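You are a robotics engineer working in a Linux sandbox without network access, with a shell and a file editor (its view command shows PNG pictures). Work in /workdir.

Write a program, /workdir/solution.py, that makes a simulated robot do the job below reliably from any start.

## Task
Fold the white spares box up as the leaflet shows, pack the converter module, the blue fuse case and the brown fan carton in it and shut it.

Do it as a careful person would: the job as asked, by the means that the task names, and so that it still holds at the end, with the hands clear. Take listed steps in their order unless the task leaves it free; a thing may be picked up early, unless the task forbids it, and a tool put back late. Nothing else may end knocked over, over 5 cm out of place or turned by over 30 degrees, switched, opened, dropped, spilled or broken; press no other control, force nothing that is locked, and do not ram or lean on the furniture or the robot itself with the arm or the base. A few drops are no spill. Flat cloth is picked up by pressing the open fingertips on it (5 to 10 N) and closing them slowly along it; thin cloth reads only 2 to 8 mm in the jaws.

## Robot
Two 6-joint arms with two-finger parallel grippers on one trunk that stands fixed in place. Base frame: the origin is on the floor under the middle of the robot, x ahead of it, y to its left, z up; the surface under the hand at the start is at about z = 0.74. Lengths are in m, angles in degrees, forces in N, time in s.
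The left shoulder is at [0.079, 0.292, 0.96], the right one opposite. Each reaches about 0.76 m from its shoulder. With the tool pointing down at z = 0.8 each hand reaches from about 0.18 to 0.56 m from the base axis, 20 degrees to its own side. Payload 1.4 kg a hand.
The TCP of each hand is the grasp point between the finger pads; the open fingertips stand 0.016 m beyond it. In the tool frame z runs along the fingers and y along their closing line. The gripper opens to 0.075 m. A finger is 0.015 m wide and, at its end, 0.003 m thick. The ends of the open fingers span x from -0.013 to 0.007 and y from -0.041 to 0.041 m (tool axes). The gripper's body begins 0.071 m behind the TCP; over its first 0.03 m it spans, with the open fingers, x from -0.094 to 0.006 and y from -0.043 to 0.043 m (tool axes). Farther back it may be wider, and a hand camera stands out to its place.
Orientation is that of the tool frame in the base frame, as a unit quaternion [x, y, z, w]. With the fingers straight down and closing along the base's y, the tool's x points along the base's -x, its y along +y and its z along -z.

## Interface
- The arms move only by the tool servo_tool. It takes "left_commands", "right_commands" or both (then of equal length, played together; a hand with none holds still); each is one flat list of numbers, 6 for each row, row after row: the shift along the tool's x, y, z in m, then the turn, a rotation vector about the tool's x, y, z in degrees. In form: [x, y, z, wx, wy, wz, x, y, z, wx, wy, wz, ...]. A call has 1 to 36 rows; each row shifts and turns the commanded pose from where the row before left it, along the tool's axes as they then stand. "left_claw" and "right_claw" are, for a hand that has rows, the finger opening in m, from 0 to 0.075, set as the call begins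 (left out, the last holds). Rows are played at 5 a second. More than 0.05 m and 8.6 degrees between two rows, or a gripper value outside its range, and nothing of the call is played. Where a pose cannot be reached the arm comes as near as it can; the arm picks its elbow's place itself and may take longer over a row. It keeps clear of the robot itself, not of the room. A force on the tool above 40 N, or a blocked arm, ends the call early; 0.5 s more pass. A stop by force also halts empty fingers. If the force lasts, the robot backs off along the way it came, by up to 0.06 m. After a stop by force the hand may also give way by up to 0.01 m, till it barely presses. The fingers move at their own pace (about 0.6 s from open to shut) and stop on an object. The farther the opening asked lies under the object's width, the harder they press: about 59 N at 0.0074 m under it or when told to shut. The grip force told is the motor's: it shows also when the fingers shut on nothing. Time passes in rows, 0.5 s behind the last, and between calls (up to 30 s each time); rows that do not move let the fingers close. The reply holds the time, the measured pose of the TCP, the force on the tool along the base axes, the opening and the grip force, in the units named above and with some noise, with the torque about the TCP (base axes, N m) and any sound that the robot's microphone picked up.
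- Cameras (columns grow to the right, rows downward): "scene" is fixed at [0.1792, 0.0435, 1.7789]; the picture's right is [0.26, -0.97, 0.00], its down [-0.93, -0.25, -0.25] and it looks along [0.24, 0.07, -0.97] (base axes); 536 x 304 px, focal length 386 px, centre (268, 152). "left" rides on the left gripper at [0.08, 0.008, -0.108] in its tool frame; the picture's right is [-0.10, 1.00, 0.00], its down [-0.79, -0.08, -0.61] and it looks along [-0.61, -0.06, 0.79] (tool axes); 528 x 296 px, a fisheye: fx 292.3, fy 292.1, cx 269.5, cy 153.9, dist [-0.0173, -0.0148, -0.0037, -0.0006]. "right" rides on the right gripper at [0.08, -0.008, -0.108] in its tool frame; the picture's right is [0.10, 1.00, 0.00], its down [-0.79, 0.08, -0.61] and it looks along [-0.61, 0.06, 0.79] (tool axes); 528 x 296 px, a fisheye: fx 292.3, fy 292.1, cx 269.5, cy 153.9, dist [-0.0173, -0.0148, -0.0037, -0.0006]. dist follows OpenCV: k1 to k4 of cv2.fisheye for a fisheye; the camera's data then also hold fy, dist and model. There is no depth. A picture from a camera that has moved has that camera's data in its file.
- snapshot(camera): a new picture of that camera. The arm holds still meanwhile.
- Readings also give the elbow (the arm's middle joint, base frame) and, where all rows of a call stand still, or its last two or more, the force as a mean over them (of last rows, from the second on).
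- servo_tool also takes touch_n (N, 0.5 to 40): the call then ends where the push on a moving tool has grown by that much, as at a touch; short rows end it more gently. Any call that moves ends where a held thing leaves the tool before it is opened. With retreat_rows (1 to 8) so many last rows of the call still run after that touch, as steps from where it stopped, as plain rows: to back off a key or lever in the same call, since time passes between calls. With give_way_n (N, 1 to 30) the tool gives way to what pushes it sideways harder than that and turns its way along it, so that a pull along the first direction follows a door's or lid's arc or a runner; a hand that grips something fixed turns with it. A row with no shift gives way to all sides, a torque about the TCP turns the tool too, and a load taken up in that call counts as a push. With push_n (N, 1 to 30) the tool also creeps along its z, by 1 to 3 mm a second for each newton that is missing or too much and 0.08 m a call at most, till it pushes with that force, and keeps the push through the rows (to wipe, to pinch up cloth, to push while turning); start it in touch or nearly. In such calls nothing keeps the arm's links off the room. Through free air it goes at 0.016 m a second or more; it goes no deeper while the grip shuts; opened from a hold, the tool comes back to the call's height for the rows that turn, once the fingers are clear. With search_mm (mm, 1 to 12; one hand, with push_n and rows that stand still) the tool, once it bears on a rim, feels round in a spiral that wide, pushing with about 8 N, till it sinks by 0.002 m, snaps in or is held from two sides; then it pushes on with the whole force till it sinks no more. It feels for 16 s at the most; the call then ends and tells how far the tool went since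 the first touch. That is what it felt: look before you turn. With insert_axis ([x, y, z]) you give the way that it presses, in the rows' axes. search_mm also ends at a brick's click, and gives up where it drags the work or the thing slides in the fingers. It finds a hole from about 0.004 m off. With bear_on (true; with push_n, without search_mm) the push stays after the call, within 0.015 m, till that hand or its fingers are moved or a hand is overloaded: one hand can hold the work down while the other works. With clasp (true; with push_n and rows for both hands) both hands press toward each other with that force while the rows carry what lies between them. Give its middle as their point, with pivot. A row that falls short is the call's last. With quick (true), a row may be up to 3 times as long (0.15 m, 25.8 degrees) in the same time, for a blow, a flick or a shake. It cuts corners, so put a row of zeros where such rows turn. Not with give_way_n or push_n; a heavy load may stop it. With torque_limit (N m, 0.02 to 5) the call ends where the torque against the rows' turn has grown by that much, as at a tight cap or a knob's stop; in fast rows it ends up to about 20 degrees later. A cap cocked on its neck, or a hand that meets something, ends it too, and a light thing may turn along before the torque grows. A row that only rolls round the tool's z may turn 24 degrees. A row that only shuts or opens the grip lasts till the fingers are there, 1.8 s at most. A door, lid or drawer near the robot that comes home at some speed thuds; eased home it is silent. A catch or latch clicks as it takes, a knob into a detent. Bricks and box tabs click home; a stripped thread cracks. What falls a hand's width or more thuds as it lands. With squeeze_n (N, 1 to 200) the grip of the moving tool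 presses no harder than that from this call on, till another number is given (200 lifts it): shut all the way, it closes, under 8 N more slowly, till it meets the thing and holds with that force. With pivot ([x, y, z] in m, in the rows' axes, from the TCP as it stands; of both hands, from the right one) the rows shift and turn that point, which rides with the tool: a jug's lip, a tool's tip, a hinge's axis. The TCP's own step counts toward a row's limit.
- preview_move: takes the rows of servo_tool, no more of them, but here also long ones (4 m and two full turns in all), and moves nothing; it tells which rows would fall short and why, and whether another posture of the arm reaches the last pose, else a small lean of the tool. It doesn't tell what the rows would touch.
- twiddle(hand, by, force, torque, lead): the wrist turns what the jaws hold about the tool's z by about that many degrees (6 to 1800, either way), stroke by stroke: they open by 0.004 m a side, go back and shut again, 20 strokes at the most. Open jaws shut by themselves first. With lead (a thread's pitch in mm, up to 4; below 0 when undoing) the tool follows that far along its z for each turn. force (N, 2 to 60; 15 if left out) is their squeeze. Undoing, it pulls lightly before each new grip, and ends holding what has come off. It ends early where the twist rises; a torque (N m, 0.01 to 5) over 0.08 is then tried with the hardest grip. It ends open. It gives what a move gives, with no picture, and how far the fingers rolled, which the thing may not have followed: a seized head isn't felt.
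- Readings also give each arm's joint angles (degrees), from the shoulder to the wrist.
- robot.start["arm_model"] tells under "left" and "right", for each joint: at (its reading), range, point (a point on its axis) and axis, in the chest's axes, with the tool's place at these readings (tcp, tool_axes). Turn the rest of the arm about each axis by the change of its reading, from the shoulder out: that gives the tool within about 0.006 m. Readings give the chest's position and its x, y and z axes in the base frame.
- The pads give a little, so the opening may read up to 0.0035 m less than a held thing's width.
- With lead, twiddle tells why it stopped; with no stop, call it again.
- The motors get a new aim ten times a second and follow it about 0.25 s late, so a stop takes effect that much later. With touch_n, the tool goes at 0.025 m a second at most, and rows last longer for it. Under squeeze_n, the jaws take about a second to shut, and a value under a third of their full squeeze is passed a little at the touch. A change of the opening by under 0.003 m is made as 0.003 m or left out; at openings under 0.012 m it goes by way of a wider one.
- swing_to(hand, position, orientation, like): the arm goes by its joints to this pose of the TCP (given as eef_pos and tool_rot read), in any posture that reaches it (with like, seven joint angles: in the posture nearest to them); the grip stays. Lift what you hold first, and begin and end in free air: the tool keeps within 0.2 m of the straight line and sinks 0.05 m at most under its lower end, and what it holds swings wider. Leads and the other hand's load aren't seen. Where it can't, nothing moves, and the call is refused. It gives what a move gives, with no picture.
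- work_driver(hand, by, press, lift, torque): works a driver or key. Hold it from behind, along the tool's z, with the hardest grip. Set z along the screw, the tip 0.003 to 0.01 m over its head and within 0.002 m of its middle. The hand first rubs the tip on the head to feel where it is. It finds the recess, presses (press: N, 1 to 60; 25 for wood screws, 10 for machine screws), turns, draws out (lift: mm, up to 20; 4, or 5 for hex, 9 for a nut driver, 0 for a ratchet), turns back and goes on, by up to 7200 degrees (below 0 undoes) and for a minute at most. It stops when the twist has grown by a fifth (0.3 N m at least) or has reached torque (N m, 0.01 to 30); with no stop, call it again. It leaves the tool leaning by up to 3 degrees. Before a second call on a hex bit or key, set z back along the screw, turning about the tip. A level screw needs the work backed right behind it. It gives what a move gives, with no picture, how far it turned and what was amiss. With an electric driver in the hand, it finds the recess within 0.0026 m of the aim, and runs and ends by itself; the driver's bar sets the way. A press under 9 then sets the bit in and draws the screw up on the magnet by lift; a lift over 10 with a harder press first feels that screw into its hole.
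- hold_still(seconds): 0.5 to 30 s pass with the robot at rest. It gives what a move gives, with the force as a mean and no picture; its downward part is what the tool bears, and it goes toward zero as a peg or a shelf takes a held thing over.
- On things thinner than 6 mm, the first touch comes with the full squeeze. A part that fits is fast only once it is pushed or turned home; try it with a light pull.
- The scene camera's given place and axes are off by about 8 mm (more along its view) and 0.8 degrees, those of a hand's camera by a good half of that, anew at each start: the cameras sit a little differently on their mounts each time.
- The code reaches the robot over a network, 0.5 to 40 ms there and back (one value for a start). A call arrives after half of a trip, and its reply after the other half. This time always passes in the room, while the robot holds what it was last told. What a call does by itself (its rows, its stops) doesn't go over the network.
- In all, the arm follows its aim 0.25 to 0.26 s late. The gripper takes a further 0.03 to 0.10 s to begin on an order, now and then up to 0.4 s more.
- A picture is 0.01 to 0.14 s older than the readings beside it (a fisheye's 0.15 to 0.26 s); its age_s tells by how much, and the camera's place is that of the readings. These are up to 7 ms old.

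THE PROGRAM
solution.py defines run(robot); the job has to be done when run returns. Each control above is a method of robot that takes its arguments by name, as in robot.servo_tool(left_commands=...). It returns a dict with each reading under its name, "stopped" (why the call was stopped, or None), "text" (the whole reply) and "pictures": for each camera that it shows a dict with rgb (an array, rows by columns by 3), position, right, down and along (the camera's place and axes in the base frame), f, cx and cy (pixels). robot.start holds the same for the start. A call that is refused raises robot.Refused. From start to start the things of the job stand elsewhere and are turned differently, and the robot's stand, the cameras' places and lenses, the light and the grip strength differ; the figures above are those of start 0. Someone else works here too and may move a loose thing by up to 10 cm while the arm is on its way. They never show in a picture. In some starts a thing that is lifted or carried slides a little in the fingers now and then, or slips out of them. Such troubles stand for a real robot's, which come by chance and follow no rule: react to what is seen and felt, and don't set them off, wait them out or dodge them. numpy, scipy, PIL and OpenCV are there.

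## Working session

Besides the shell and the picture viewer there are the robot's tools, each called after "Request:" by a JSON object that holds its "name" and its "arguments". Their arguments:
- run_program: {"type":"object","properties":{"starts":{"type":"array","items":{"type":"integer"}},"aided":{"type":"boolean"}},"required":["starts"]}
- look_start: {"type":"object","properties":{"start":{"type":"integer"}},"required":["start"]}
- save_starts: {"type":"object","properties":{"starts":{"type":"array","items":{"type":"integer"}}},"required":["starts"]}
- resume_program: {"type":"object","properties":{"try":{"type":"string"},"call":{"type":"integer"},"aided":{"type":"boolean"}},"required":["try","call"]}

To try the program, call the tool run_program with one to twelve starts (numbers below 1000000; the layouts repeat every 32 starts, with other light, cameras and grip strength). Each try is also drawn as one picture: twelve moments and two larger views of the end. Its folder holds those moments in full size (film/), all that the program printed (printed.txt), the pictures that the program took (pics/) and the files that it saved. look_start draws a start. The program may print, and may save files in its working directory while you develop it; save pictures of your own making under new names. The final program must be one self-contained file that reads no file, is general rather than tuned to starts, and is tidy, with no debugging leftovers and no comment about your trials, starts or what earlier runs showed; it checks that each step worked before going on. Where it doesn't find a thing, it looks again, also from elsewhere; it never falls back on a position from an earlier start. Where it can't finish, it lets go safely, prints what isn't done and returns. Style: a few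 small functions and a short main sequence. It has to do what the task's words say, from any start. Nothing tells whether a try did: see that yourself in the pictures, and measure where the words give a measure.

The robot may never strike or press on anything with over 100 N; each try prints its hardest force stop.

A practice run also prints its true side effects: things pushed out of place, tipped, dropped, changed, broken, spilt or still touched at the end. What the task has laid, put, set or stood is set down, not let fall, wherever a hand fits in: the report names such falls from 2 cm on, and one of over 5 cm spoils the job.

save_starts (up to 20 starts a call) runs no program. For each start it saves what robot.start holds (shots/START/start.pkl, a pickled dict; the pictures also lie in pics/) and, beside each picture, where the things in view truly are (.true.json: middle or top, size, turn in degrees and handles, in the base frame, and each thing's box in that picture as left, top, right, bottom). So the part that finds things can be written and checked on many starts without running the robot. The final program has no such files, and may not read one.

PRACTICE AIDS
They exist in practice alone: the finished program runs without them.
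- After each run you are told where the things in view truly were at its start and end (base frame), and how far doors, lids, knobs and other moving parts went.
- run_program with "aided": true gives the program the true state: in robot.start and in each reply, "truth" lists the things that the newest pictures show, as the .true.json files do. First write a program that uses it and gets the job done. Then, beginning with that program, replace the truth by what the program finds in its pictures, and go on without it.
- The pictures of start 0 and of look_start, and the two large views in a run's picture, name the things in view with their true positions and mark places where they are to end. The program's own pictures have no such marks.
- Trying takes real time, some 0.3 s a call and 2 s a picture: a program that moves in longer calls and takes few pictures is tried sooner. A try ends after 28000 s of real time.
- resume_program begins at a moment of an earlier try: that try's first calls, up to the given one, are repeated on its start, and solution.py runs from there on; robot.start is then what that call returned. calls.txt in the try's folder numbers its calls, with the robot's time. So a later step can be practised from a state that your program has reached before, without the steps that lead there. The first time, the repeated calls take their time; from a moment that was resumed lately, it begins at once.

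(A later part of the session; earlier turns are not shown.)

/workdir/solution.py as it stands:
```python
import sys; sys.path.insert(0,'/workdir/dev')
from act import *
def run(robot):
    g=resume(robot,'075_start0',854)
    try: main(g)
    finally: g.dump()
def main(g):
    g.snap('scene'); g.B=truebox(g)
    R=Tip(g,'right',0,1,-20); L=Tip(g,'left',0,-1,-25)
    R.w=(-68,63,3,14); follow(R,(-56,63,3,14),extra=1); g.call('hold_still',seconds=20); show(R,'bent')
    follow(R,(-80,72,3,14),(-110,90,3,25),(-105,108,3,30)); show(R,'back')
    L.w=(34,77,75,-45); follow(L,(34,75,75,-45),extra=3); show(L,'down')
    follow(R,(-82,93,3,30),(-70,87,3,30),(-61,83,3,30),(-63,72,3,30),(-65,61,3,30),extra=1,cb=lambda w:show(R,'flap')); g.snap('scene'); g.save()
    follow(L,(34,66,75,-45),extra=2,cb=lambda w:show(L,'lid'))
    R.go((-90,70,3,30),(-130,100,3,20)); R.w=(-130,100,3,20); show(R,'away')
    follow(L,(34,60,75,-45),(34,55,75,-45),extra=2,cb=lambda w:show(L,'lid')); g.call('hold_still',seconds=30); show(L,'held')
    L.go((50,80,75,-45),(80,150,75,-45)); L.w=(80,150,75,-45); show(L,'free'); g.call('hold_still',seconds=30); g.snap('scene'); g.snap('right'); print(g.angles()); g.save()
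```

```bash
cd /workdir; cat dev/prim.py dev/plan.py; cat dev/act.py
```

```text
from cal import *
TZ=.0154
def load(g,h,T,F=None,pt=(0,0,TZ),M=None,q0=None,off=0):
    """command that brings the true tool to T while it pushes with F (base axes) at its point pt"""
    A=g.arm[h]; A2=A.rng; A.rng=A2+g.dq[h][:,None]
    q,e=A.ik(T,(g.q(h) if q0 is None else q0)+g.dq[h]); A.rng=A2
    if e>5e-4 or (np.abs(q-g.dq[h]-A2.mean(1))>np.diff(A2,axis=1)[:,0]/2-1.5).any(): print('UNREACH',h,np.round(T[:3,3],3),np.round(q-g.dq[h]),round(e,4))
    if F is not None:
        F=np.array(F,float); q=q+np.degrees(A.jac(q)[1].T@np.r_[F,np.cross(T[:3,:3]@pt,F)+(0 if M is None else M)]/KP)
    return A.fk(q-g.dq[h]+off)
def at(p,R,pt=(0,0,TZ)): return pose(np.array(p)-R@np.array(pt),R)
def boxpose(x,y,yaw): return pose([x,y,.74],rot([0,0,1],yaw))
def yawof(B): return np.degrees(np.arctan2(B[1,0],B[0,0]))
def drag(g,h,B1,spot,xdir,F=10,tries=3):
    """spot (mm) and camera direction in the box frame"""
    for _ in range(tries):
        g.snap('scene'); B0=truebox(g); d=inv(B0)@B1
        print('drag err',np.round(d[:2,3]*1000),round(yawof(d),1))
        if np.linalg.norm(d[:2,3])<.006 and abs(yawof(d))<2: break
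        Tb=lambda z:at(np.r_[spot,z]/1000,frame([0,0,-1],xdir))
        g.go(**{h:[load(g,h,B0@Tb(70)),load(g,h,B0@Tb(10))],h+'_claw':.075})
        g.go(**{h:load(g,h,B0@Tb(3),[0,0,-F])},step=.01)
        n=int(max(np.linalg.norm(d[:2,3])/.02,abs(yawof(d))/5))+1; off=np.zeros(6); A=g.arm[h]
        for k in list(range(1,n+1))+[n]*2:
            T=pose(B0[:3,3]+(B1[:3,3]-B0[:3,3])*k/n,rot([0,0,1],yawof(B0)+yawof(d)*k/n))@Tb(3)
            g.go(**{h:load(g,h,T,[0,0,-F],off=off)})
            X=true(g,h); X[2,3]=T[2,3]; off=off+.8*(A.ik(T,g.q(h))[0]-A.ik(X,g.q(h))[0])
        X=true(g,h); g.go(**{h:[load(g,h,X),load(g,h,pose(X[:3,3]+[0,0,.07],X[:3,:3]))]},step=.02)
    g.B=truebox(g)
class Crease:
    def __init__(s,g,h,o,u,cam,lean=0):
        s.g=g; s.h=h; s.o=np.array(o,float)/1000; s.u=np.array(u,float); s.cam=np.array(cam,float); s.lean=lean
    def T(s,uA,zA,gap,b,F=0):
        g=s.g; R0=frame([0,0,-1],s.cam); sg=-np.sign(R0[:,1]@s.u)
        R=rot(np.cross(s.u,[0,0,1]),b)@R0@rot([0,1,0],s.lean)
        pt=(0 if abs(s.lean)<2 else -.007 if s.lean>0 else .0063,sg*gap/2000,TZ); g.pt={s.h:pt}
        T=g.B@at(s.o+s.u*uA/1000+[0,0,zA/1000],R,pt)
        return load(g,s.h,T,[0,0,-F],pt)
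    def go(s,*way,claw=None,**kw):
        if claw is not None: kw[s.h+'_claw']=claw/1000
        return s.g.go(**{s.h:[s.T(*w) for w in way]},**kw)
    def gap(s): return s.g.r[s.h+'_finger_gap']*1000
def ratchet(c,key,r,tops=(20,45,50,50,50),sq=15,F=25,b0=-4):
    g=c.g; a=lambda: g.truth[key]['now']
    for i,top in enumerate(tops):
        w=8+r*np.cos(np.radians(a())); w0=min(75,w+8)
        c.go((-8+w-w0+4,12,w0,b0),claw=w0,squeeze_n=200); c.go((-8+w-w0+4,3,w0,b0,3),step=.005); c.go((-8,3,w,b0,3),claw=w,still=1)
        c.go((-8,3,w,b0,F)); c.go((-8,3,w,b0,F),claw=0,squeeze_n=sq,still=4); a1=a(); w=c.gap()
        if w<25: print('pinched',a1); return
        c.go((-6,3,w-3,top/2,F),(-4,3,w-6,top,F),turn=6,still=1); o=(a(),round(c.gap()))
        c.go((-4,3,c.gap()+8,top,8),claw=min(75,c.gap()+8),still=1,squeeze_n=200); c.go((-10,3,75,top,3),claw=75,still=1); c.go((-15,12,75,0)); g.B=truebox(g)
        print(g.n,'squeezed',a1,round(w),'top',o,'rest',a())
def swing(c,b,r=20.5,F=6):
    t=np.radians(b); return (-r*np.sin(t)-1.5*np.cos(t),1.5+r*np.cos(t)-1.5*np.sin(t),3,b,F)
def ratchet(c,key,r,tops=(20,45,50,50,50),sq=14,F=25,b0=-2.5):
    g=c.g; a=lambda: g.truth[key]['now']
    for i,top in enumerate(tops):
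        e=r*np.cos(np.radians(a())); w=e+10; d=min(20,(75-e)*.62)
        c.go((-d,12,75,b0),claw=75,squeeze_n=200); c.go((-d,3,75,b0,3),step=.005); c.go((-d/2-5,3,w,b0,3),claw=w,still=1)
        c.go((-d/2-5,3,w,b0,F)); c.go((-d/2-5,3,w,b0,F),claw=w-3.5,still=1); f0=g.r[c.h+'_grasp_force']
        c.go((-d/2-5,3,w,b0,F),claw=0,squeeze_n=sq,still=2); a1=a(); w=c.gap()
        if w<25: print('pinched',a1); return
        c.go((-8,3,w,top/2,F),(-6,3,w-3,top,F),turn=6,still=1); o=(a(),round(c.gap()),g.r[c.h+'_grasp_force'])
        c.go((-6,3,c.gap()+8,top,8),claw=min(75,c.gap()+8),still=1,squeeze_n=200); c.go((-10,3,75,top,3),claw=75,still=1); c.go((-15,12,75,0)); g.B=truebox(g)
        print(g.n,'squeezed',a1,f0,round(w),'top',o,'rest',a())
from prim import *
HAND=np.array([(x,y,z) for x in(-94,6) for y in(-43,43) for z in(-71,-101)]+[(x,y,z) for x in(62,100) for y in(-25,25) for z in(-95,-128)])/1000
def margin(A,Ts,q=None,z0=.745):
    """smallest joint margin (deg), lowest hand point, beam clearance"""
    m=99; low=9; beam=9; qs=[]
    for T in Ts:
        if q is None:
            best=None
            for j6 in(-80,0,80):
                s=A.at.copy(); s[5]=j6; r=A.ik(T,s)
                if best is None or r[1]<best[1]: best=r
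            q,e=best
        else: q,e=A.ik(T,q)
        if e>5e-4: return -e*1000,0,0,[q]
        m=min(m,(np.diff(A.rng,axis=1)[:,0]/2-np.abs(q-A.rng.mean(1))).min()); qs.append(q)
        P=app(T,HAND); pts=A.chain(q)[1]; low=min(low,P[:,2].min()-z0,pts[3:5,2].min()-.047-z0)
        P=np.vstack([P,T[:3,3]]); d=lambda P:np.hypot(np.maximum(P[:,0]-.167,0),np.maximum(P[:,2]-.86,0)).min()
        beam=min(beam,d(P),d(pts[3:5])-.047)
    return m,low,beam,qs
def creaseT(B,o,u,cam,lean,uA,zA,gap,b):
    o=np.array(o,float)/1000; u=np.array(u,float)
    R0=frame([0,0,-1],cam); sg=-np.sign(R0[:,1]@u)
    R=rot(np.cross(u,[0,0,1]),b)@R0@rot([0,1,0],lean)
    pt=(0 if abs(lean)<2 else -.007 if lean>0 else .0063,sg*gap/2000,TZ)
    return B@at(o+u*uA/1000+[0,0,zA/1000],R,pt)
def options(arms,B,os,u,way,leans=(0,-15,15,-30,30),n=3):
    out=[]
    for h in H:
        for o in os:
            for sg in(1,-1):
                cam=sg*np.cross(u,[0,0,1])
                for l in leans:
                    m,low,beam,qs=margin(arms[h],[creaseT(B,o,u,cam,l,*w) for w in way])
                    if m>0: out.append((round(min(m,25)-abs(l)/5+min(0,low*1000-10)+min(0,beam*1000-40),1),h,o,cam.astype(int).tolist(),l,round(m),round(low*1000),round(beam*1000),np.round(qs[-1]).astype(int).tolist()))
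    return sorted(out,key=lambda r:-r[0])[:n]
WAY=[(-12,3,70,0),(-8,3,50,25),(-8,3,40,50),(-18,12,3,58)]
if __name__=='__main__':
    g=pickle.load(open('runs/028_start0/state_175.pkl','rb')); arms=g['arm']
    print(arms['left'].rng.tolist(),arms['right'].rng.tolist())
    for x,y,yaw in[(.40,.11,0),(.40,.11,15),(.40,.11,30),(.46,.11,0),(.46,.11,25),(.40,.2,0),(.46,.2,0),(.46,.2,-20)]:
        print(x,y,yaw)
        for r in options(arms,boxpose(x,y,yaw),[(-101.5,d,0) for d in(-45,45)],(-1,0,0),WAY,n=2): print('   ',r)
from plan import *
def best_q(A,T,q0=None):
    rs=[]
    for j6 in(-80,0,80):
        s=A.at.copy(); s[5]=j6; rs.append(A.ik(T,s))
    return min(rs,key=lambda r:r[1])[0]
def up(T,z): T=T.copy(); T[2,3]=max(T[2,3],z); return T
def travel(g,h,T,z=.85,claw=None):
    """to the true pose T by way of height z"""
    A=g.arm[h]; kw={} if claw is None else {h+'_claw':claw/1000}
    q0=A.ik(up(true(g,h),z),g.q(h)+g.dq[h])[0]; q1=best_q(A,up(T,z))
    if true(g,h)[2,3]<z-.005: g.go(**{h:A.fk(q0-g.dq[h])})
    n=int(np.abs(q1-q0).max()/12)+1; W=[]
    for k in range(1,n+1):
        q=q0+(q1-q0)*k/n; X=A.fk(q)
        if X[2,3]<z-.01: q=A.ik(up(X,z),q)[0]
        W.append(A.fk(q-g.dq[h]))
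    g.go(**{h:W},step=.045,turn=8,squeeze_n=200,**kw)
    g.go(**{h:load(g,h,T)})
def settle(g,h,T,n=2,F=None,pt=(0,0,TZ)):
    A=g.arm[h]; off=np.zeros(6)
    for _ in range(n):
        off=off+.7*(A.ik(T,g.q(h)+g.dq[h])[0]-g.dq[h]-g.q(h)); g.go(**{h:load(g,h,T,F,pt,off=off)})
    return off
def crease(g,o,u,way,hands=H,leans=(0,-15,15,-30,30)):
    r=[x for x in options(g.arm,g.B,o,u,way,leans,n=99) if x[1] in hands][0]; print(r)
    c=Crease(g,r[1],r[2],u,r[3],r[4]); c.true=lambda *w:creaseT(g.B,r[2],u,r[3],r[4],*w)
    return c
def slide(g,h,Tb,B1):
    """carry the pinched box to B1; Tb: tool pose in the box frame"""
    B0=g.B; d=inv(B0)@B1; n=int(max(np.linalg.norm(d[:2,3])/.025,abs(yawof(d))/6))+1
    W=[pose(B0[:3,3]+(B1[:3,3]-B0[:3,3])*k/n,rot([0,0,1],yawof(B0)+yawof(d)*k/n))@Tb for k in range(1,n+1)]
    g.go(**{h:[load(g,h,T) for T in W]}); settle(g,h,W[-1]); g.B=B1
def park(g,h):
    s=1 if h=='left' else -1
    travel(g,h,pose([.30,.36*s,.97],DOWN),claw=75)
def ratchet(c,key,r,tops=(20,32,32,32,32,32),sq=16,F=28,b0=-2.5,hold=8):
    g=c.g; a=lambda: round(sum(g.truth[k]['now'] for k in key.split()),1)
    for i,top in enumerate(tops):
        e=r*np.cos(np.radians(a())); w=e+10; d=min(20,(75-e)*.62)
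        c.go((-d,12,75,b0),claw=75,squeeze_n=200); c.go((-d,3,75,b0,3),step=.005); c.go((-d/2-5,3,w,b0,3),claw=w,still=1)
        c.go((-d/2-5,3,w,b0,F)); c.go((-d/2-5,3,w,b0,F),claw=w-3.5,still=1); f0=g.r[c.h+'_grasp_force']
        c.go((-d/2-5,3,w,b0,F),claw=0,squeeze_n=sq,still=2); a1=a(); w=c.gap()
        if w<25: print('pinched',a1); return True
        c.go((-8,3,w,top/2,F),(-6,3,w-3,top,F),turn=6,still=1); a2=a(); g.call('hold_still',seconds=hold); o=(a2,a(),round(c.gap()))
        c.go((-6,3,c.gap()+8,top,8),claw=min(75,c.gap()+8),still=1,squeeze_n=200); c.go((-10,3,75,top,3),claw=75,still=1); c.go((-15,12,75,0)); g.B=truebox(g)
        print(g.n,'squeezed',a1,f0,round(w),'top',o,'rest',a())
def bt(g,tip,z,x,pt=(0,0,TZ)): return g.B@at(np.array(tip,float)/1000,frame(z,x),pt)
def lean(az,deg):
    """tool direction, deg off the vertical toward azimuth az"""
    a,d=np.radians([az,deg]); return np.array([np.cos(a)*np.sin(d),np.sin(a)*np.sin(d),-np.cos(d)])
def hold(g,h,spot,z,x,F=25):
    T=lambda k:bt(g,np.r_[spot,3]-np.array(z)*k,z,x)
    print('hold margin',np.round(margin(g.arm[h],[T(0)])[:3],3))
    travel(g,h,T(80),claw=0); g.go(**{h:load(g,h,T(8))}); settle(g,h,T(8),1); g.go(**{h:load(g,h,T(0),[0,0,-3])},step=.004); g.go(**{h:load(g,h,T(0),[0,0,-F])})
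def unhold(g,h,d=.08):
    X=true(g,h); g.go(**{h:[load(g,h,X),load(g,h,pose(X[:3,3]+[0,0,d],X[:3,:3]))]},step=.02)
def ear(g,h,sx,sy,z,x,key,top=135,r=42,zt=32,hold=20):
    sk='sR' if sx>0 else 'sL'; th=np.radians(g.truth[sk]['now']); out=53*np.cos(th)
    def P(a,zz=zt,o=0):
        a=np.radians(a); d=np.array([-sx*np.sin(a),sy*np.cos(a)]); n=np.array([sx*np.cos(a),sy*np.sin(a)])
        return bt(g,np.r_[np.array([sx*101.5,sy*78.2])+r*d+(8+o)*n,zz],z,x)
    print('ear margin',np.round(margin(g.arm[h],[P(a) for a in(0,60,top)])[:3],3))
    travel(g,h,P(0,75,out+10),claw=0); g.go(**{h:load(g,h,P(0,zt,out+10))}); o=[]
    for a in range(0,top+1,15):
        g.go(**{h:load(g,h,P(a))}); o.append((a,g.truth[key]['now'],g.truth[sk]['now']))
    print(o); rep(g,key,[h]); g.call('hold_still',seconds=hold); m=g.truth[key]['now']
    g.go(**{h:[load(g,h,P(a)) for a in(top-20,top-40,top-60,top-75)]+[load(g,h,P(top-75,80))]}); print('max',m,'rest',g.truth[key]['now'],g.truth[sk]['now'])
def earT(B,sx,sy,a,cs,r=36,zt=30,o=0):
    a=np.radians(a); d=np.array([-sx*np.sin(a),sy*np.cos(a),0]); n=np.array([sx*np.cos(a),sy*np.sin(a),0])
    return B@pose([sx*.1015,0,.0015],rot([0,sx,0],6*min(1,a/1.2)))@at((np.array([0,sy*78.2,zt])+r*d+o*n)/1000,frame([0,0,-1],cs*d))
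def ear(g,h,sx,sy,cs,top=128,hold=30):
    key='e'+('f' if sy<0 else 'b')+('R' if sx>0 else 'L'); sk='s'+key[2]; P=lambda a,**k:earT(g.B,sx,sy,a,cs,**k)
    m=margin(g.arm[h],[P(a) for a in(0,60,top)]); print(key,'margin',np.round(m[:3],3))
    travel(g,h,P(0,zt=75,o=12),claw=55); g.go(**{h:load(g,h,P(0,o=12))}); off=settle(g,h,P(0,o=12),1)
    g.go(**{h:load(g,h,P(0),off=off),h+'_claw':0},still=4); o=[(g.r[h+'_finger_gap'],g.truth[sk]['now'])]
    for a in (30,60,90,110,top):
        g.go(**{h:[load(g,h,P(a-10),off=off),load(g,h,P(a),off=off)]}); o.append((a,g.truth[key]['now'],g.truth[sk]['now'],g.r[h+'_ft_torque'][2]))
    g.call("hold_still",seconds=hold); m=g.truth[key]['now']
    g.go(**{h:[load(g,h,P(a)) for a in(top-15,95,80)]}); g.go(**{h:load(g,h,P(80)),h+'_claw':.03},still=2); g.go(**{h:load(g,h,P(80,zt=85))}); rep(g,'max %.0f'%m,[h])
def regrip(g,h,o,u,B1,cam,th=70):
    c=Crease(g,h,o,u,cam,0); c.true=lambda *w:creaseT(g.B,o,u,cam,0,*w)
    travel(g,h,c.true(-15,70,55,0),claw=55); c.go((-15,25,55,0)); c.go((-1.5,25,3,0),claw=0,still=4)
    slide(g,h,inv(g.B)@c.true(-1.5,25,3,0),B1); c.go((-15,25,55,0),claw=55,still=2); c.go((-15,75,55,0))
TS=np.array([(0,0,10,6),(-8,0,-15,17),(-22,0,-45,32)]+[(x,y,-88,22) for x in(-76,-44,-12) for y in(-25,25)]+[(80,0,-108,24),(40,0,-115,14),(-43,0,-125,42)])/1000
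def spheres(A,q):
    T,p,_=A.chain(q); t=np.linspace(0,1,6)[:,None]; w=app(T,TS[-1,:3])
    P=np.vstack([app(T,TS[:,:3]),p[1]+(p[2]-p[1])*t,p[2]+(p[3]-p[2])*t,p[3]+(p[4]-p[3])*t[::2],p[4]+(w-p[4])*t[::2]])
    return P,np.r_[TS[:,3],[.047]*15,[.042]*3]
def clear(a,b): return (np.linalg.norm(a[0][:,None]-b[0][None],axis=2)-a[1][:,None]-b[1][None]).min()
def other(h): return H[h=='left']
def autohold(g,h,spots,Ts,F=10,dry=False):
    o=other(h); sp=[spheres(g.arm[o],best_q(g.arm[o],T)) for T in Ts]; out=[]; A=g.arm[h]
    for s in spots:
        p=app(g.B,np.r_[s,3]/1000); az=np.degrees(np.arctan2(*(p-A.pt[0])[1::-1]))
        for da,l in((0,0),(0,15),(0,30),(-45,25),(45,25),(0,40)):
            for ca in(90,-90,180):
                R=frame(lean(az+da,l),lean(az+ca,90)); m,low,beam,qs=margin(A,[at(p,R)])
                if m>0:
                    c=min(clear(spheres(A,qs[0]),v) for v in sp)
                    out.append((min(m,20)+min(c*1000-60,0)/2+min(beam*1000-70,0)/2+min(low*1000-55,0)/2-l/8,s,da,l,ca,int(m),int(c*1000),int(beam*1000),int(low*1000),g.B[:3,:3].T@R))
    b=max(out,key=lambda r:r[0]); print('holder',b[:-1])
    if not dry: hold(g,h,b[1],b[-1][:,2],b[-1][:,0],F)

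def radhold(g,h,s,da,l,ca,F=10):
    p=app(g.B,np.r_[s,3]/1000); az=np.degrees(np.arctan2(*(p-g.arm[h].pt[0])[1::-1])); R=g.B[:3,:3].T@frame(lean(az+da,l),lean(az+ca,90))
    hold(g,h,s,R[:,2],R[:,0],F)
class Wall(Crease):
    """way point: finger A's tip (inward, up), gap, tilt (+ = body inward), force (inward, down)"""
    def true(s,i,z,gap,b,*F): return creaseT(s.g.B,s.o*1000,s.u,s.cam,s.lean,-i,z,gap,b)
    def T(s,i,z,gap,b,Fi=0,Fd=0):
        g=s.g; sg=-np.sign(frame([0,0,-1],s.cam)[:,1]@s.u); pt=(0,sg*gap/2000,TZ); g.pt={s.h:pt}
        return load(g,s.h,s.true(i,z,gap,b),g.B[:3,:3]@(-s.u*Fi-[0,0,Fd]),pt,off=getattr(s,'off',0))
def ang(g,keys): return ' '.join('%s %.0f'%(k,g.truth[k]['now']) for k in keys.split())
def brief(g,h,tag,keys):
    B=truebox(g); T=inv(B)@true(g,h)
    print(g.n,tag,np.round(app(T,g.pt[h])*1000).astype(int),'F',np.round(B[:3,:3].T@g.F(h)).astype(int),'g%.0f'%(g.r[h+'_finger_gap']*1000),ang(g,keys),'t',g.truth['white spares box']['tilt'],*[v for k,v in g.r.items() if 'sound' in k or 'hear' in k])
CAP=np.array([5,5,4,20,20,8.])
def follow(c,*way,ds=9,gain=.7,extra=0,cb=None):
    g=c.g; h=c.h; A=g.arm[h]; c.off=getattr(c,'off',0)+np.zeros(6)
    for w in way:
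        w=np.array(w,float); w0=np.array(getattr(c,'w',w),float); n=max(1,int(np.ceil(np.abs((w-w0)[:4]*[1,1,.7,1.5]).max()/ds)))
        for k in list(range(1,n+1))+[n]*extra:
            v=w0+(w-w0)*k/n; kw={'claw':v[2] if v[2]>3.1 else 0} if abs(w[2]-w0[2])>1 else {}
            c.go(v,**kw)
            c.off=np.clip(c.off+gain*(A.ik(c.true(*v),g.q(h)+g.dq[h])[0]-g.dq[h]-g.q(h)),-CAP,CAP)
        c.w=w
        if cb: cb(w)
def hinge_torque(c):
    g=c.g; h=c.h; B=truebox(g); ax=B[:3,:3]@np.cross(c.u,[0,0,1]); p=app(B,c.o)
    return -float(ax@(np.array(g.r[h+'_ft_torque'])+np.cross(true(g,h)[:3,3]-p,g.F(h))))
K='fw wt iw sL sR efL efR'
def four_ears(g):
    park(g,'right'); radhold(g,'right',(0,-172),0,30,90); g.B=truebox(g)
    for e in[(1,1,1),(1,-1,1),(-1,1,-1)]: ear(g,'left',*e)
    unhold(g,'right'); g.B=truebox(g); radhold(g,'right',(75,-175),50,35,135); g.B=truebox(g)
    ear(g,'left',-1,-1,-1); unhold(g,'right'); park(g,'right'); g.snap('scene'); g.B=truebox(g)
def inner_up(g,B1):
    c=crease(g,[(-25,-134.5,0)],(0,-1,0),[(-12,3,70,0),(-8,3,50,25),(-8,3,45,50)],['left'],(0,))
    travel(g,c.h,c.true(-12,70,75,0),claw=75); g.snap(c.h)
    ratchet(c,'wt iw',58.8,tops=(30,40,40,40,40,40),hold=30,b0=-4)
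    g.B=truebox(g); c=Wall(g,'left',(-25,-134.5,0),(0,-1,0),(-1,0,0))
    c.go((18,3,18,0)); c.go((12,3,40,0),claw=40,still=2,squeeze_n=200); c.go((10,25,40,0)); g.B=truebox(g); c.go((-3,25,3,0),claw=0,still=4); g.B=truebox(g)
    slide(g,'left',inv(g.B)@c.true(-3,25,3,0),B1); c.go((5,25,50,0),claw=50,still=2); c.go((5,90,50,0)); g.B=truebox(g)
def front_up(g,h='right'):
    c=Wall(g,h,(-10,-81.5,0),(0,-1,0),(-1,0,0),-20)
    def P(a,p):
        r=np.radians; return (-53*np.cos(r(a))-33*np.cos(r(p))-2*np.sin(r(p)),1.5+53*np.sin(r(a))+32*np.sin(r(p)),3,p-90)
    travel(g,h,c.true(-75,85,50,-25),claw=50); c.go((-52,38,50,-25)); c.off=settle(g,h,c.true(-52,38,50,-25),1)
    c.go(P(0,65),claw=0,still=4); brief(g,h,'pinch',K); c.w=P(0,65)
    follow(c,*[P(a,65+a*.4) for a in(20,40,55,70)]); brief(g,h,'up',K)
    g.call('hold_still',seconds=30); c.off=0; c.go(P(50,75)); c.go((-25,80,50,-15),claw=50,still=2); c.go((-40,125,75,-15),claw=75); c.go((-100,125,75,-15),(-100,70,75,-15)); g.B=truebox(g); brief(g,h,'free',K); g.snap(h)
class Roll(Wall):
    """way point: finger B's tip (inward, up), gap, tilt (+ = body inward), force (inward, down)"""
    def true(s,i,z,gap,b,*F):
        t=np.radians(b); return creaseT(s.g.B,s.o*1000,s.u,s.cam,s.lean,-(i+gap*np.cos(t)),z-gap*np.sin(t),gap,b)
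    def T(s,i,z,gap,b,Fi=0,Fd=0):
        g=s.g; sg=np.sign(frame([0,0,-1],s.cam)[:,1]@s.u); pt=(0,sg*gap/2000,TZ); g.pt={s.h:pt}
        return load(g,s.h,s.true(i,z,gap,b),g.B[:3,:3]@(-s.u*Fi-[0,0,Fd]),pt,off=getattr(s,'off',0))
def polar(r,a,o=0): 
    a=np.radians(a); return (-r*np.cos(a)-o*np.sin(a),1.5+r*np.sin(a)-o*np.cos(a))
def ear(g,h,sx,sy,cs,top=142,hold=30,r=44,zt=33):
    key='e'+('f' if sy<0 else 'b')+('R' if sx>0 else 'L'); sk='s'+key[2]; P=lambda a,zt=zt,o=0:earT(g.B,sx,sy,a,cs,r,zt,o)
    m=margin(g.arm[h],[P(a) for a in(0,60,top)])
    travel(g,h,P(0,zt=75,o=12),claw=55); g.go(**{h:load(g,h,P(0,o=12))}); off=settle(g,h,P(0,o=12),1)
    g.go(**{h:load(g,h,P(0),off=off),h+'_claw':0},still=4); o=[g.r[h+'_finger_gap']]
    for a in (60,110,top):
        g.go(**{h:[load(g,h,P(b),off=off) for b in range(a-(45 if a<120 else 20),a+1,5)]}); o.append((a,g.truth[key]['now'],g.truth[sk]['now']))
    g.call("hold_still",seconds=hold); mx=g.truth[key]['now']
    g.go(**{h:[load(g,h,P(a)) for a in(top-15,top-30,95,88)]}); g.go(**{h:load(g,h,P(88)),h+'_claw':.03},still=2); g.go(**{h:load(g,h,P(88,zt=85))})
    print(g.n,key,'margin %.0f'%m[0],o,'max',mx,'rest',g.truth[key]['now'],sk,g.truth[sk]['now'])
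def AB(A,zB,iB=-3):
    return (iB,zB,np.hypot(A[0]-iB,A[1]-zB),-np.degrees(np.arctan2(A[1]-zB,A[0]-iB)))
def AG(A,gap,b):
    t=np.radians(b); return (A[0]-gap*np.cos(t),A[1]+gap*np.sin(t),gap,b)
def anchor(g,h):
    g.anc=(h,app(true(g,h),[0,0,TZ]),g.B.copy())
_take=Rig.take
def take(s,r):
    _take(s,r)
    if getattr(s,'anc',None) and 'clock' in r:
        h,p,B=s.anc; s.B=B.copy(); s.B[:2,3]+=(app(true(s,h),[0,0,TZ])-p)[:2]
Rig.take=take
def PR(fw,wt,iw,r,o=2):
    d=lambda a:np.array([-np.cos(np.radians(a)),np.sin(np.radians(a))])
    return np.array([0,1.5])+53*d(fw)+6.8*d(fw+wt)+r*d(fw+wt+iw)+o*d(fw+wt+iw-90)
def wall(g,h,o,u,cam,ln=0): return Wall(g,h,o,u,cam,ln)
def passes(c,key,L=53.5,d=15,F=28,sq=16,top=32,n=6,hold=8):
    g=c.g; a=lambda: round(sum(g.truth[k]['now'] for k in key.split()),1); b0=-5
    travel(g,c.h,c.true(d,70,75,b0),claw=75); c.go((d,12,75,b0)); c.off=settle(g,c.h,c.true(d,12,75,b0),1)
    c.go((d,3,75,b0,0,3),step=.005); c.go((d,3,75,b0,0,F)); w=75
    for i in range(n):
        c.go((d,3,w-5,b0,0,F),claw=0,squeeze_n=sq,still=5); w=c.gap(); o=[a(),round(w,1)]
        t=top if i else 22
        c.go((d,3,w-1,t/2,0,F),(d,3,w-5,t,0,F),turn=5,still=2); w1=c.gap(); o+=[a(),round(w1,1)]
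        if w1<40: c.go((d,3,w1,t,0,F),still=2); w1=c.gap(); o+=[a(),round(w1,1)]
        g.call('hold_still',seconds=30 if w1<30 else hold); o+=[a(),round(c.gap())]
        c.go((d,3,(w1+w)/2+3,t,0,F*.6),claw=min(75,(w1+w)/2+3),squeeze_n=200,still=1)
        c.go((d,3,w+2,t/2,0,F*.6),claw=min(75,w+2)); c.go((d,3,w+2,b0,0,F)); w=w+2
        brief(g,c.h,str(o),key)
        if w1<30: break
    c.go((d,3,w,0),still=1); c.go((d,12,w,0)); g.B=truebox(g)
def closing(c,key,d=42,F=25,t=28):
    g=c.g
    c.go((d,12,75,0),claw=75,still=1); c.go((d,3,75,0,0,3),step=.005); c.go((d,3,75,5,0,F)); brief(g,c.h,'down',key)
    for w,b in((62,t*.7),(50,t),(40,t),(32,t),(27,t),(23,t)):
        c.go((d,3,w,b,0,F),claw=w,still=1); brief(g,c.h,'%d f%.0f'%(w,g.r[c.h+'_grasp_force']),key)
    g.call('hold_still',seconds=30); brief(g,c.h,'held',key)
    for w,b in((35,t),(50,t),(62,t*.7),(75,5)): c.go((d,3,w,b,0,F*.6),claw=w)
    c.go((d,3,75,0)); c.go((d,75,75,0)); brief(g,c.h,'rest',key); g.B=truebox(g)
def passes(c,key,L=53.5,F=28,sq=16,top=32,n=6,hold=8,goal=88,dmax=44):
    g=c.g; a=lambda: round(sum(g.truth[k]['now'] for k in key.split()),1); r=np.radians
    for i in range(n):
        a0=a(); e=L*np.cos(r(a0))+1.5*np.sin(r(a0)); b0=-4.5 if a0<6 else 0; d=min(69-e,dmax+4); w=d+e-3
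        if i==0: travel(g,c.h,c.true(d,70,75,b0),claw=75)
        c.go((d,12,75,b0),claw=75); c.off=settle(g,c.h,c.true(d,12,75,b0),1)
        c.go((d,3,75,b0,0,3),step=.005); d-=4; c.go((d,3,w,b0,0,3),claw=w,still=1); c.go((d,3,w,b0,0,F))
        c.go((d,3,w,b0,0,F),claw=0,squeeze_n=sq,still=2); w=c.gap(); o=[a(),round(w,1)]
        t=top if i else 25
        if w>30: c.go((d,3,w-2,t/2,0,F),(d,3,w-7,t,0,F),turn=5,still=2)
        else: c.go((d,3,w,t,0,F),turn=5,still=2)
        w1=c.gap(); o+=[a(),round(w1,1)]
        if w1<42: c.go((d,3,w1,t,0,F),still=2); w1=c.gap(); o+=[a(),round(w1,1)]
        g.call('hold_still',seconds=30 if w1<35 else hold); w1=c.gap(); o+=[a(),round(w1)]
        c.go((d,3,w1+10,t,0,F*.4),claw=min(75,w1+10),squeeze_n=200,still=1)
        c.go((d,3,75,t*.7,0,5),claw=75,still=1); c.go((d,3,75,0,0,2),(d,12,75,0)); g.B=truebox(g)
        brief(g,c.h,'d%.0f '%d+str(o)+' box %s %.1f'%(np.round(g.B[:2,3]*1000),yawof(g.B)),key)
        if a()>goal: break
    c.go((d,75,75,0))
def passes(c,key,L=53.5,F=20,sq=8,top=36,n=6,hold=30,first=True):
    g=c.g; a=lambda: round(sum(g.truth[k]['now'] for k in key.split()),1); r=np.radians
    for i in range(n):
        a0=a(); e=L*np.cos(r(a0))+1.5*np.sin(r(a0)); b0=-4.5 if a0<6 else 0; d=min(71-e,22); w=d+e-1
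        if i==0 and first: travel(g,c.h,c.true(d,70,75,b0),claw=75)
        c.go((d,12,75,b0),claw=75); c.off=settle(g,c.h,c.true(d,12,75,b0),1)
        c.go((d,3,75,b0,0,3),step=.005); d-=2; c.go((d,3,w,b0,0,3),claw=w,still=1); c.go((d,3,w,b0,0,F))
        c.go((d,3,w,b0,0,F),claw=0,squeeze_n=sq if a0<30 else 2*sq,still=2); w=c.gap(); o=[a(),round(w,1)]
        if w<25: print('pinched',o); return
        t=top; c.go((d-4,3,w-6,t/2,0,F),(d-10,3,w-14,t,0,F),turn=5,still=2); d-=10
        g.call('hold_still',seconds=hold); w1=c.gap(); o+=[a(),round(w1)]
        c.go((d,3,w1+10,t,0,F*.4),claw=min(75,w1+10),squeeze_n=200,still=1)
        c.go((d,3,75,t*.7,0,5),claw=75,still=1); c.go((d,3,75,0,0,2),(d,12,75,0)); g.B=truebox(g)
        brief(g,c.h,'d%.0f '%d+str(o)+' box %s %.1f'%(np.round(g.B[:2,3]*1000),yawof(g.B)),key)
def upright(c,key,b=34):
    g=c.g; c.go((0,3,6,0,0,2)); c.go((4,5,14,0),claw=14,squeeze_n=200); c.go((4,25,14,0)); g.B=truebox(g); c.go((1.5,25,3,0),claw=0,still=2); brief(g,c.h,'pinch',key)
    S=lambda b:(lambda s:(-s[0],s[1],s[2],s[3]))(swing(c,b,r=23.5))
    c.go(*[S(x) for x in np.linspace(0,b,6)[1:]],still=1); g.call('hold_still',seconds=30); brief(g,c.h,'swung',key)
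    c.go(*[S(x) for x in np.linspace(b,0,4)[1:]]); g.B=truebox(g)
def closing(c,key,d=46,F=25,t=28):
    g=c.g
    c.go((d,12,75,0),claw=75,still=1); c.off=settle(g,c.h,c.true(d,12,75,0),1); c.go((d+3,3,75,0,0,3),step=.005); c.go((d+6,3,75,3,0,F)); brief(g,c.h,'down',key)
    for w,b in((54,5),(52,t*.6),(48,t),(40,t),(34,t),(29,t),(25,t),(22,t)):
        c.go((d+6,3,w,b,0,F),claw=w,still=1); brief(g,c.h,'%d f%.0f'%(w,g.r[c.h+'_grasp_force']),key)
    g.call('hold_still',seconds=30); brief(g,c.h,'held',key)
    for w,b in((35,t),(50,t),(62,t*.7),(75,5)): c.go((d,3,w,b,0,F*.6),claw=w)
    c.go((d,3,75,0)); c.go((d,75,75,0)); brief(g,c.h,'rest',key); g.B=truebox(g)
def tab(g,tag,h='right'):
    t=g.truth; f,w,i=[t[k]['now'] for k in('fw','wt','iw')]; p=PR(f,w,i,54.9,0); x=g.r['text']
    print(g.n,tag,f,w,i,'tab y %.2f z %.2f'%(p[0]-81.5,p[1]),'gap %.1f F %.0f'%(g.r[h+'_finger_gap']*1000,g.r[h+'_grasp_force']),np.round(g.F(h)),[l for l in x.split('\n') if any(k in l.lower() for k in('click','sound','heard','microph'))])
def passes(c,key,L=53.5,F=22,top=36,n=7,hold=30,first=True):
    g=c.g; a=lambda: round(sum(g.truth[k]['now'] for k in key.split()),1); r=np.radians
    for i in range(n):
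        a0=a(); e=L*np.cos(r(a0))+1.5*np.sin(r(a0)); b0=-4.5 if a0<6 else 0; d=min(71-e,22); w=d+e-1
        if i==0 and first: travel(g,c.h,c.true(d,70,75,b0),claw=75); g.snap(c.h)
        c.go((d,12,75,b0),claw=75); c.off=settle(g,c.h,c.true(d,12,75,b0),1)
        c.go((d,3,75,b0,0,3),step=.005); d-=2; c.go((d,3,w,b0,0,3),claw=w,still=1); c.go((d+4,3,w,b0,0,F))
        c.go((d+4,3,w-3,b0,0,F),claw=0,squeeze_n=15 if a0<6 or a0>30 else 10,still=2); w=c.gap(); o=[a(),round(w,1)]
        if w<25: print('pinched',o); g.call('hold_still',seconds=30); c.go((0,3,6,0,0,2)); c.go((d,12,75,0),claw=75,squeeze_n=200); g.B=truebox(g); return
        t=top; c.go((d-4,3,w-6,t/2,0,F),(d-10,3,w-14,t,0,F),turn=5,still=2); d-=10
        g.call('hold_still',seconds=hold); w1=c.gap(); o+=[a(),round(w1)]
        c.go((d,3,w1+10,t,0,F*.4),claw=min(75,w1+10),squeeze_n=200,still=1)
        c.go((d,3,75,t*.7,0,5),claw=75,still=1); c.go((d,3,75,0,0,2),(d,12,75,0)); g.B=truebox(g)
        brief(g,c.h,'d%.0f '%d+str(o)+' box %s %.1f'%(np.round(g.B[:2,3]*1000),yawof(g.B)),key)
        if a()>50: return
def closing(c,key,d=46,F=22,t=28,ws=(40,34,29)):
    g=c.g
    c.go((d,12,75,0),claw=75,still=1); c.off=settle(g,c.h,c.true(d,12,75,0),1); c.go((d+3,3,75,0,0,3),step=.005); c.go((d+6,3,75,3,0,F)); o=[]
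    for w,b in[(d+8,5),(d+6,t*.6),(d+2,t)]+[(w,t) for w in ws]:
        c.go((d+6,3,w,b,0,F),claw=w,still=1); o.append((w,g.truth[key]['now'],round(g.r[c.h+'_grasp_force'])))
    g.call('hold_still',seconds=30); brief(g,c.h,str(o),key)
    for w,b in((35,t),(50,t),(62,t*.7),(75,5)): c.go((d,3,w,b,0,F*.6),claw=w)
    c.go((d,3,75,0)); c.go((d,75,75,0)); brief(g,c.h,'rest',key); g.B=truebox(g)
def flatten(c,key,d=50,F=15,end=12):
    g=c.g
    travel(g,c.h,c.true(d,75,75,0),claw=75); g.snap(c.h); g.B=truebox(g)
    c.go((d,12,75,0),claw=75,still=1); c.off=settle(g,c.h,c.true(d,12,75,0),1); c.go((d+2,3,75,0,0,3),step=.005); c.go((d+4,3,75,3,0,F)); o=[]
    for w,b in[(d+8,5),(d+5,17),(d+1,27),(40,27),(33,27),(29,25),(27,18),(26,end)]:
        c.go((d+4,3,w,b,0,F),claw=w,still=1); o.append((w,g.truth[key]['now'],round(g.r[c.h+'_grasp_force'])))
    g.call('hold_still',seconds=30); brief(g,c.h,str(o),key)
    for w,b in((29,25),(38,27),(50,27),(62,18),(75,5)): c.go((d,3,w,b,0,F*.6),claw=w)
    c.go((d,3,75,0)); c.go((d,75,75,0)); g.B=truebox(g); brief(g,c.h,'rest box %s %.1f'%(np.round(g.B[:2,3]*1000),yawof(g.B)),key)
import cal as _cal
def truebox(g):
    b=g.truth['white spares box']; c=np.array(b['centre']); c[2]=0.74
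    return pose(c,rot([0,0,1],b['yaw']+getattr(g,'yaw0',0)))
KL='bw lid fl wL wR'
def lidup(g,top=92,hold=30):
    c=Wall(g,'left',(0,81.5,0),(0,1,0),(-1,0,0),-25)
    def P(th,gap=3):
        t=th/3; r=np.radians; d=np.array([-204*np.cos(r(th))+20*np.sin(r(t)),1.5+204*np.sin(r(th))+20*np.cos(r(t))])
        return (d[0]+gap/2*np.cos(r(t)),d[1]-gap/2*np.sin(r(t)),gap,t)
    for cam in((-1,0,0),(1,0,0)):
        c.cam=np.array(cam,float); m=margin(g.arm['left'],[c.true(*P(t)) for t in(0,30,60,90)]); print(cam,np.round(m[:3],3))
        if m[0]>3: break
    w=P(0,40); travel(g,'left',c.true(w[0],80,40,0),claw=40); c.go(w); c.off=settle(g,'left',c.true(*w),1); c.go(P(0),claw=0,still=3); brief(g,'left','pinch',KL)
    for th in(30,60,top):
        c.go(*[P(t) for t in np.linspace(th-25,th,4)],still=1); brief(g,'left','up',KL)
    g.call('hold_still',seconds=hold); brief(g,'left','held',KL)
    c.go(*[P(t) for t in np.linspace(top,62,4)]); c.go(P(62,50),claw=50,still=1); w=P(62,50); c.go((w[0]+25,w[1]+65,50,15)); brief(g,'left','free',KL)
class Tip(Wall):
    """way point: y, z of the finger that is at side s (+1: +y finger), gap, tilt (+ = body toward -y), force y, down"""
    def __init__(s,g,h,x,side,ln): Wall.__init__(s,g,h,(x,0,0),(0,1,0),(-1,0,0),ln); s.side=side
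    def true(s,y,z,gap,b,*F):
        t=np.radians(b)
        if s.side>0: y,z=y-gap*np.cos(t),z-gap*np.sin(t)
        return creaseT(s.g.B,s.o*1000,s.u,s.cam,s.lean,y,z,gap,b)
    def T(s,y,z,gap,b,Fy=0,Fd=0):
        g=s.g; sg=s.side*np.sign(frame([0,0,-1],s.cam)[:,1]@s.u); pt=(0,sg*gap/2000,TZ); g.pt={**getattr(g,'pt',{}),s.h:pt}
        return load(g,s.h,s.true(y,z,gap,b),g.B[:3,:3]@[0,Fy,-Fd],pt,off=getattr(s,'off',0))
def show(c,tag):
    g=c.g; c.T(*c.w); B=truebox(g); brief(g,c.h,tag+' box %s %.0f'%(np.round(B[:2,3]*1000),yawof(B)),KL)
```

```bash
cd /workdir; ls runs | tail -50 | tr '\n' ' '; for r in 071 073 074 075 076; do echo "=== $r"; cat runs/${r}_*/solution.py | grep -v '^import\|^sys\|^from'; done
```

```text
027_start0 028_start0 029_start0 030_start0 031_start0 032_start0 033_start0 034_start0 035_start0 036_start0 037_start0 038_start0 039_start0 040_start0 041_start0 042_start0 043_start0 044_start0 045_start0 046_start0 047_start0 048_start0 049_start0 050_start0 051_start0 052_start0 053_start0 054_start0 055_start0 056_start0 057_start0 058_start0 059_start0 060_start0 061_start0 062_start0 063_start0 064_start0 065_start0 066_start0 067_start0 068_start0 069_start0 070_start0 071_start0 072_start0 073_start0 074_start0 075_start0 076_start0 === 071
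def run(robot):
    g=resume(robot,'070_start0',639)
    try: main(g)
    finally: g.dump()
def main(g):
    g.snap('scene'); g.B=truebox(g)
    regrip(g,'left',(101.5,20,0),(1,0,0),boxpose(.43,.08,0),(0,1,0)); g.snap('scene'); g.B=truebox(g); print(g.B[:2,3],yawof(g.B))
    c=wall(g,'left',(97.5,225,0),(1,0,0),(0,1,0),0); flatten(c,'wR'); g.save()
    c=wall(g,'left',(-97.5,225,0),(-1,0,0),(0,1,0),0); print(np.round(margin(g.arm['left'],[c.true(15,3,70,0),c.true(10,3,45,36)])[:3],3))
    passes(c,'wL',L=45); g.save(); flatten(c,'wL'); 
    park(g,'left'); g.snap('scene'); g.save()
=== 073
def run(robot):
    g=resume(robot,'072_start0',786)
    try: main(g)
    finally: g.dump()
def main(g):
    g.snap('scene'); g.B=truebox(g)
    radhold(g,'right',(0,0),0,20,90,F=15); g.snap('scene'); g.B=truebox(g)
    lidup(g); unhold(g,'right',.12); park(g,'right'); g.snap('scene'); g.snap('left'); print(g.angles()); g.save()
=== 074
def run(robot):
    g=resume(robot,'073_start0',812)
    try: main(g)
    finally: g.dump()
def main(g):
    g.snap('scene'); g.B=truebox(g)
    R=Tip(g,'right',0,1,-20); L=Tip(g,'left',0,-1,-25)
    way=[(235,115,75,-45),(150,110,75,-45),(100,110,75,-45),(62,100,75,-45),(45,88,75,-45),(36,80,75,-45)]
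    print(margin(g.arm['left'],[L.true(*w) for w in [(290,200,75,-40)]+way])[:3],margin(g.arm['right'],[R.true(-86,35,3,45),R.true(-106,92,3,12),R.true(-68,63,3,12)])[:3])
    travel(g,'right',R.true(-110,80,3,45),claw=0); R.go((-95,35,3,45)); R.off=settle(g,'right',R.true(-88,35,3,45),1); R.w=(-85,35,3,45); R.go(R.w); show(R,'stop')
    L.go((150,290,75,0),(290,260,75,-30),(290,170,75,-45),claw=75); L.w=way[0]; L.go(way[0])
    follow(L,*way[1:],ds=20,cb=lambda w:show(L,'push'))
    g.call('hold_still',seconds=10); show(L,'held'); show(R,'stop'); g.snap('scene'); g.snap('right'); g.save()
=== 075
def run(robot):
    g=resume(robot,'074_start0',835)
    try: main(g)
    finally: g.dump()
def main(g):
    g.snap('scene'); g.B=truebox(g)
    R=Tip(g,'right',0,1,-20); L=Tip(g,'left',0,-1,-25)
    L.w=(34,80,75,-45); follow(L,(34,77,75,-45),extra=2); show(L,'down')
    R.go((-130,45,3,40),(-135,88,3,14)); R.w=(-135,88,3,14)
    follow(R,(-110,90,3,14),(-95,82,3,14),(-80,71,3,14),(-68,63,3,14),extra=1,cb=lambda w:show(R,'flap')); g.snap('scene'); g.save()
    follow(L,(34,72,75,-45),(34,67,75,-45),(34,62,75,-45),extra=1,cb=lambda w:show(L,'lid'))
    R.go((-90,66,3,14),(-130,100,3,14)); R.w=(-130,100,3,14); show(R,'away')
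    follow(L,(34,56,75,-45),extra=2,cb=lambda w:show(L,'lid')); g.call('hold_still',seconds=30); show(L,'held')
    L.go((50,80,75,-45),(80,150,75,-45)); L.w=(80,150,75,-45); show(L,'free'); g.call('hold_still',seconds=30); g.snap('scene'); g.snap('right'); print(g.angles()); g.save()
=== 076
def run(robot):
    g=resume(robot,'075_start0',854)
    try: main(g)
    finally: g.dump()
def main(g):
    g.snap('scene'); g.B=truebox(g)
    R=Tip(g,'right',0,1,-20); L=Tip(g,'left',0,-1,-25)
    R.w=(-68,63,3,14); follow(R,(-56,63,3,14),extra=1); g.call('hold_still',seconds=20); show(R,'bent')
    follow(R,(-80,72,3,14),(-110,90,3,25),(-105,108,3,30)); show(R,'back')
    L.w=(34,77,75,-45); follow(L,(34,75,75,-45),extra=3); show(L,'down')
    follow(R,(-82,93,3,30),(-70,87,3,30),(-61,83,3,30),(-63,72,3,30),(-65,61,3,30),extra=1,cb=lambda w:show(R,'flap')); g.snap('scene'); g.save()
    follow(L,(34,66,75,-45),extra=2,cb=lambda w:show(L,'lid'))
    R.go((-90,70,3,30),(-130,100,3,20)); R.w=(-130,100,3,20); show(R,'away')
    follow(L,(34,60,75,-45),(34,55,75,-45),extra=2,cb=lambda w:show(L,'lid')); g.call('hold_still',seconds=30); show(L,'held')
    L.go((50,80,75,-45),(80,150,75,-45)); L.w=(80,150,75,-45); show(L,'free'); g.call('hold_still',seconds=30); g.snap('scene'); g.snap('right'); print(g.angles()); g.save()
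```

```bash
cd /workdir; for r in 059 061 067 069; do echo "=== $r"; cat runs/${r}_*/solution.py | grep -v '^import\|^sys\|^from'; done; cat dev/tt.py | head -40
```

```text
=== 059
def run(robot):
    g=resume(robot,'058_start0',125)
    try: main(g)
    finally: g.dump()
def main(g):
    g.snap('scene'); g.B=truebox(g); key='sL'
    c=wall(g,'left',(-101.5,0,0),(-1,0,0),(0,1,0),-10)
    c.go((42,25,75,0),claw=75,squeeze_n=200); g.B=truebox(g); closing(c,key,F=22); g.save()
=== 061
def run(robot):
    g=resume(robot,'060_start0',488)
    try: main(g)
    finally: g.dump()
def main(g):
    g.snap('scene'); g.B=truebox(g); h='right'
    c=Roll(g,h,(-10,-81.5,0),(0,-1,0),(-1,0,0),-20); cb=lambda w:brief(g,h,np.round(w[:4]),K)
    c.w=AB(PR(85,90,20,27),25); c.off=g.arm[h].ik(g.cmd[h],g.q(h))[0]-(g.arm[h].ik(c.true(*c.w),g.q(h))[0]-g.dq[h]); print(c.off)
    follow(c,AB((25,52),25,-12),AB((22,48),22,-14),cb=cb,extra=1); g.call('hold_still',seconds=20); cb(c.w); g.snap(h); g.save()
    follow(c,AB((22,42),22,-12),AB((22,36),20,-10),AB((20,30),18,-6),AB((16,25),16,-4),AB((12,22),16,-3),AB((9,21),17,-3),cb=cb,extra=1); g.snap(h); g.save()
=== 067
def run(robot):
    g=resume(robot,'063_start0',519)
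    try: main(g)
    finally: g.dump()
def main(g):
    g.snap('scene'); g.B=truebox(g); h='right'
    def cb(tag):
        t=g.truth; f,w,i=[t[k]['now'] for k in('fw','wt','iw')]; p=PR(f,w,i,54.9,0)
        print(g.n,tag,f,w,i,'tab y %.2f z %.2f'%(p[0]-81.5,p[1]),'gap %.1f F %.0f'%(g.r['right_finger_gap']*1000,g.r['right_grasp_force']),np.round(g.F(h)),g.r['text'][-200:] if 'lick' in g.r['text'] else '')
    X=true(g,h)
    for w in(8,8.7,7.4):
        g.go(right=g.cmd[h],right_claw=.013,still=2); g.go(right=g.cmd[h],right_claw=w/1000,still=4); cb(w)
    g.call('hold_still',seconds=10); cb('held')
    for sq in(6,10,15):
        g.go(right=g.cmd[h],right_claw=.013,squeeze_n=200,still=2); g.go(right=g.cmd[h],right_claw=0,squeeze_n=sq,still=4); cb(('sq',sq))
    g.save()
    for F in(10,18,26):
        g.go(right=load(g,h,X,[0,0,-F]),still=3); cb(F)
    g.call('hold_still',seconds=20); cb('held'); g.snap(h)
    g.go(right=load(g,h,X),right_claw=.03,squeeze_n=200,still=3); cb('open'); g.save()
=== 069
def run(robot):
    g=resume(robot,'068_start0',565)
    try: main(g)
    finally: g.dump()
def main(g):
    h='left'; g.snap('scene'); g.B=truebox(g); g.pt={h:(0,0,TZ)}
    T=lambda z:bt(g,(0,-75,z),lean(-90,22),(0,1,0)); print(margin(g.arm[h],[T(58)])[:3])
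    travel(g,h,T(90),z=.86,claw=75); g.go(**{h:load(g,h,T(66))}); off=settle(g,h,T(66),2); g.snap(h)
    for F in(3,8,14,20,26):
        r=g.go(**{h:load(g,h,T(58),[0,0,-F],off=off)},step=.005,still=2); tab(g,F,h); brief(g,h,'','')
    print(r['text'])
    g.call('hold_still',seconds=30); tab(g,'held',h); g.save()
    g.go(**{h:[load(g,h,T(58)),load(g,h,T(100))]}); tab(g,'up',h); g.snap(h); g.call('hold_still',seconds=30); tab(g,'wait',h); park(g,h); g.snap('scene'); g.save()
import sys,glob,pickle,time; sys.path.insert(0,'/workdir/dev')
import numpy as np
src=''.join(open(f).read() for f in sorted(glob.glob('/workdir/src/[ab]_*.py'))); exec(src)
from base import Arm
np.set_printoptions(precision=1,suppress=True,linewidth=200)
KEY=dict(zip('fw wt iw bw lid fl sR efR ebR wR sL efL ebL wL'.split(),NAMES[1:]))
def draw(p,frame,angles,tag=''):
    im=cv2.resize(p.data['rgb'][:,:,::-1],None,fx=1,fy=1); e=Edges(p,frame,angles); f,seen,n,br=e.find(p,frame,angles,2.5)
    for u,k in zip(p.project(e.points(frame,angles)),f): cv2.circle(im,(int(u[0]*16),int(u[1]*16)),16,(255,0,0) if k else (0,0,255),-1,cv2.LINE_AA,4)
    cv2.putText(im,tag,(4,14),0,.5,(0,255,0),1); return im
def sheet(ims,c=3,f='v/m.png'):
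    ims=[cv2.resize(i,(528,296)) for i in ims]
    while len(ims)%c: ims.append(ims[0]*0)
    cv2.imwrite(f,np.vstack([np.hstack(ims[i:i+c]) for i in range(0,len(ims),c)]))
if __name__=='__main__':
    g=pickle.load(open('runs/006_start0/state_24.pkl','rb')); ims=[]; rng=np.random.default_rng(0)
    for f in sorted(glob.glob('runs/0[2-7]*/log.pkl')):
        for d in pickle.load(open(f,'rb'))['pics']:
            h=d['cam']
            if h=='scene' or 'T' not in d: continue
            T=g['arm'][h].fk(d['q']+g['dq'][h])
            if T[2,3]<.795: continue
            C=T@g['M'][h]; C[:3,3]*=1000; p=Picture(d,C); t=d['truth']; b=t['white spares box']
            B=on_table(b['centre'][0]*1000,b['centre'][1]*1000,b['yaw']); a={v:(t[k]['now'] if k in t and abs(t[k]['now'])>1.5 else 0) for k,v in KEY.items()}
            t0=time.time(); B0=B@from_vector(np.r_[rng.normal(0,5,2),0,0,0,rng.normal(0,2)]); a0={k:v+rng.normal(0,3) if v else 0 for k,v in a.items()}
            F,A,n,sh=fit_box(p,B0,a0,(18,12,7,4,2.5)); dt=time.time()-t0
            F2,A2,n2,sh2=fit_box(p,B,a,(10,7,4,2.5)); tip=T[:3,3]*1000; tip[2]=TABLE
            print(f[5:8],d['n'],h[0],n,'%.2f'%sh,'%.1fs'%dt,'tip err',apply(inv(F),tip)-apply(inv(B),tip),to_vector(inv(B)@F)[3:],'rep',apply(inv(F),tip)-apply(inv(F2),tip),' '.join('%s %.0f'%(k,A[v]-a[v]) for k,v in KEY.items() if a[v] and abs(A[v]-a[v])>1.5))
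            ims.append(draw(p,F,A,'%s/%d'%(f[5:8],d['n'])))
    sheet(ims[::max(1,len(ims)//12)][:12])
```

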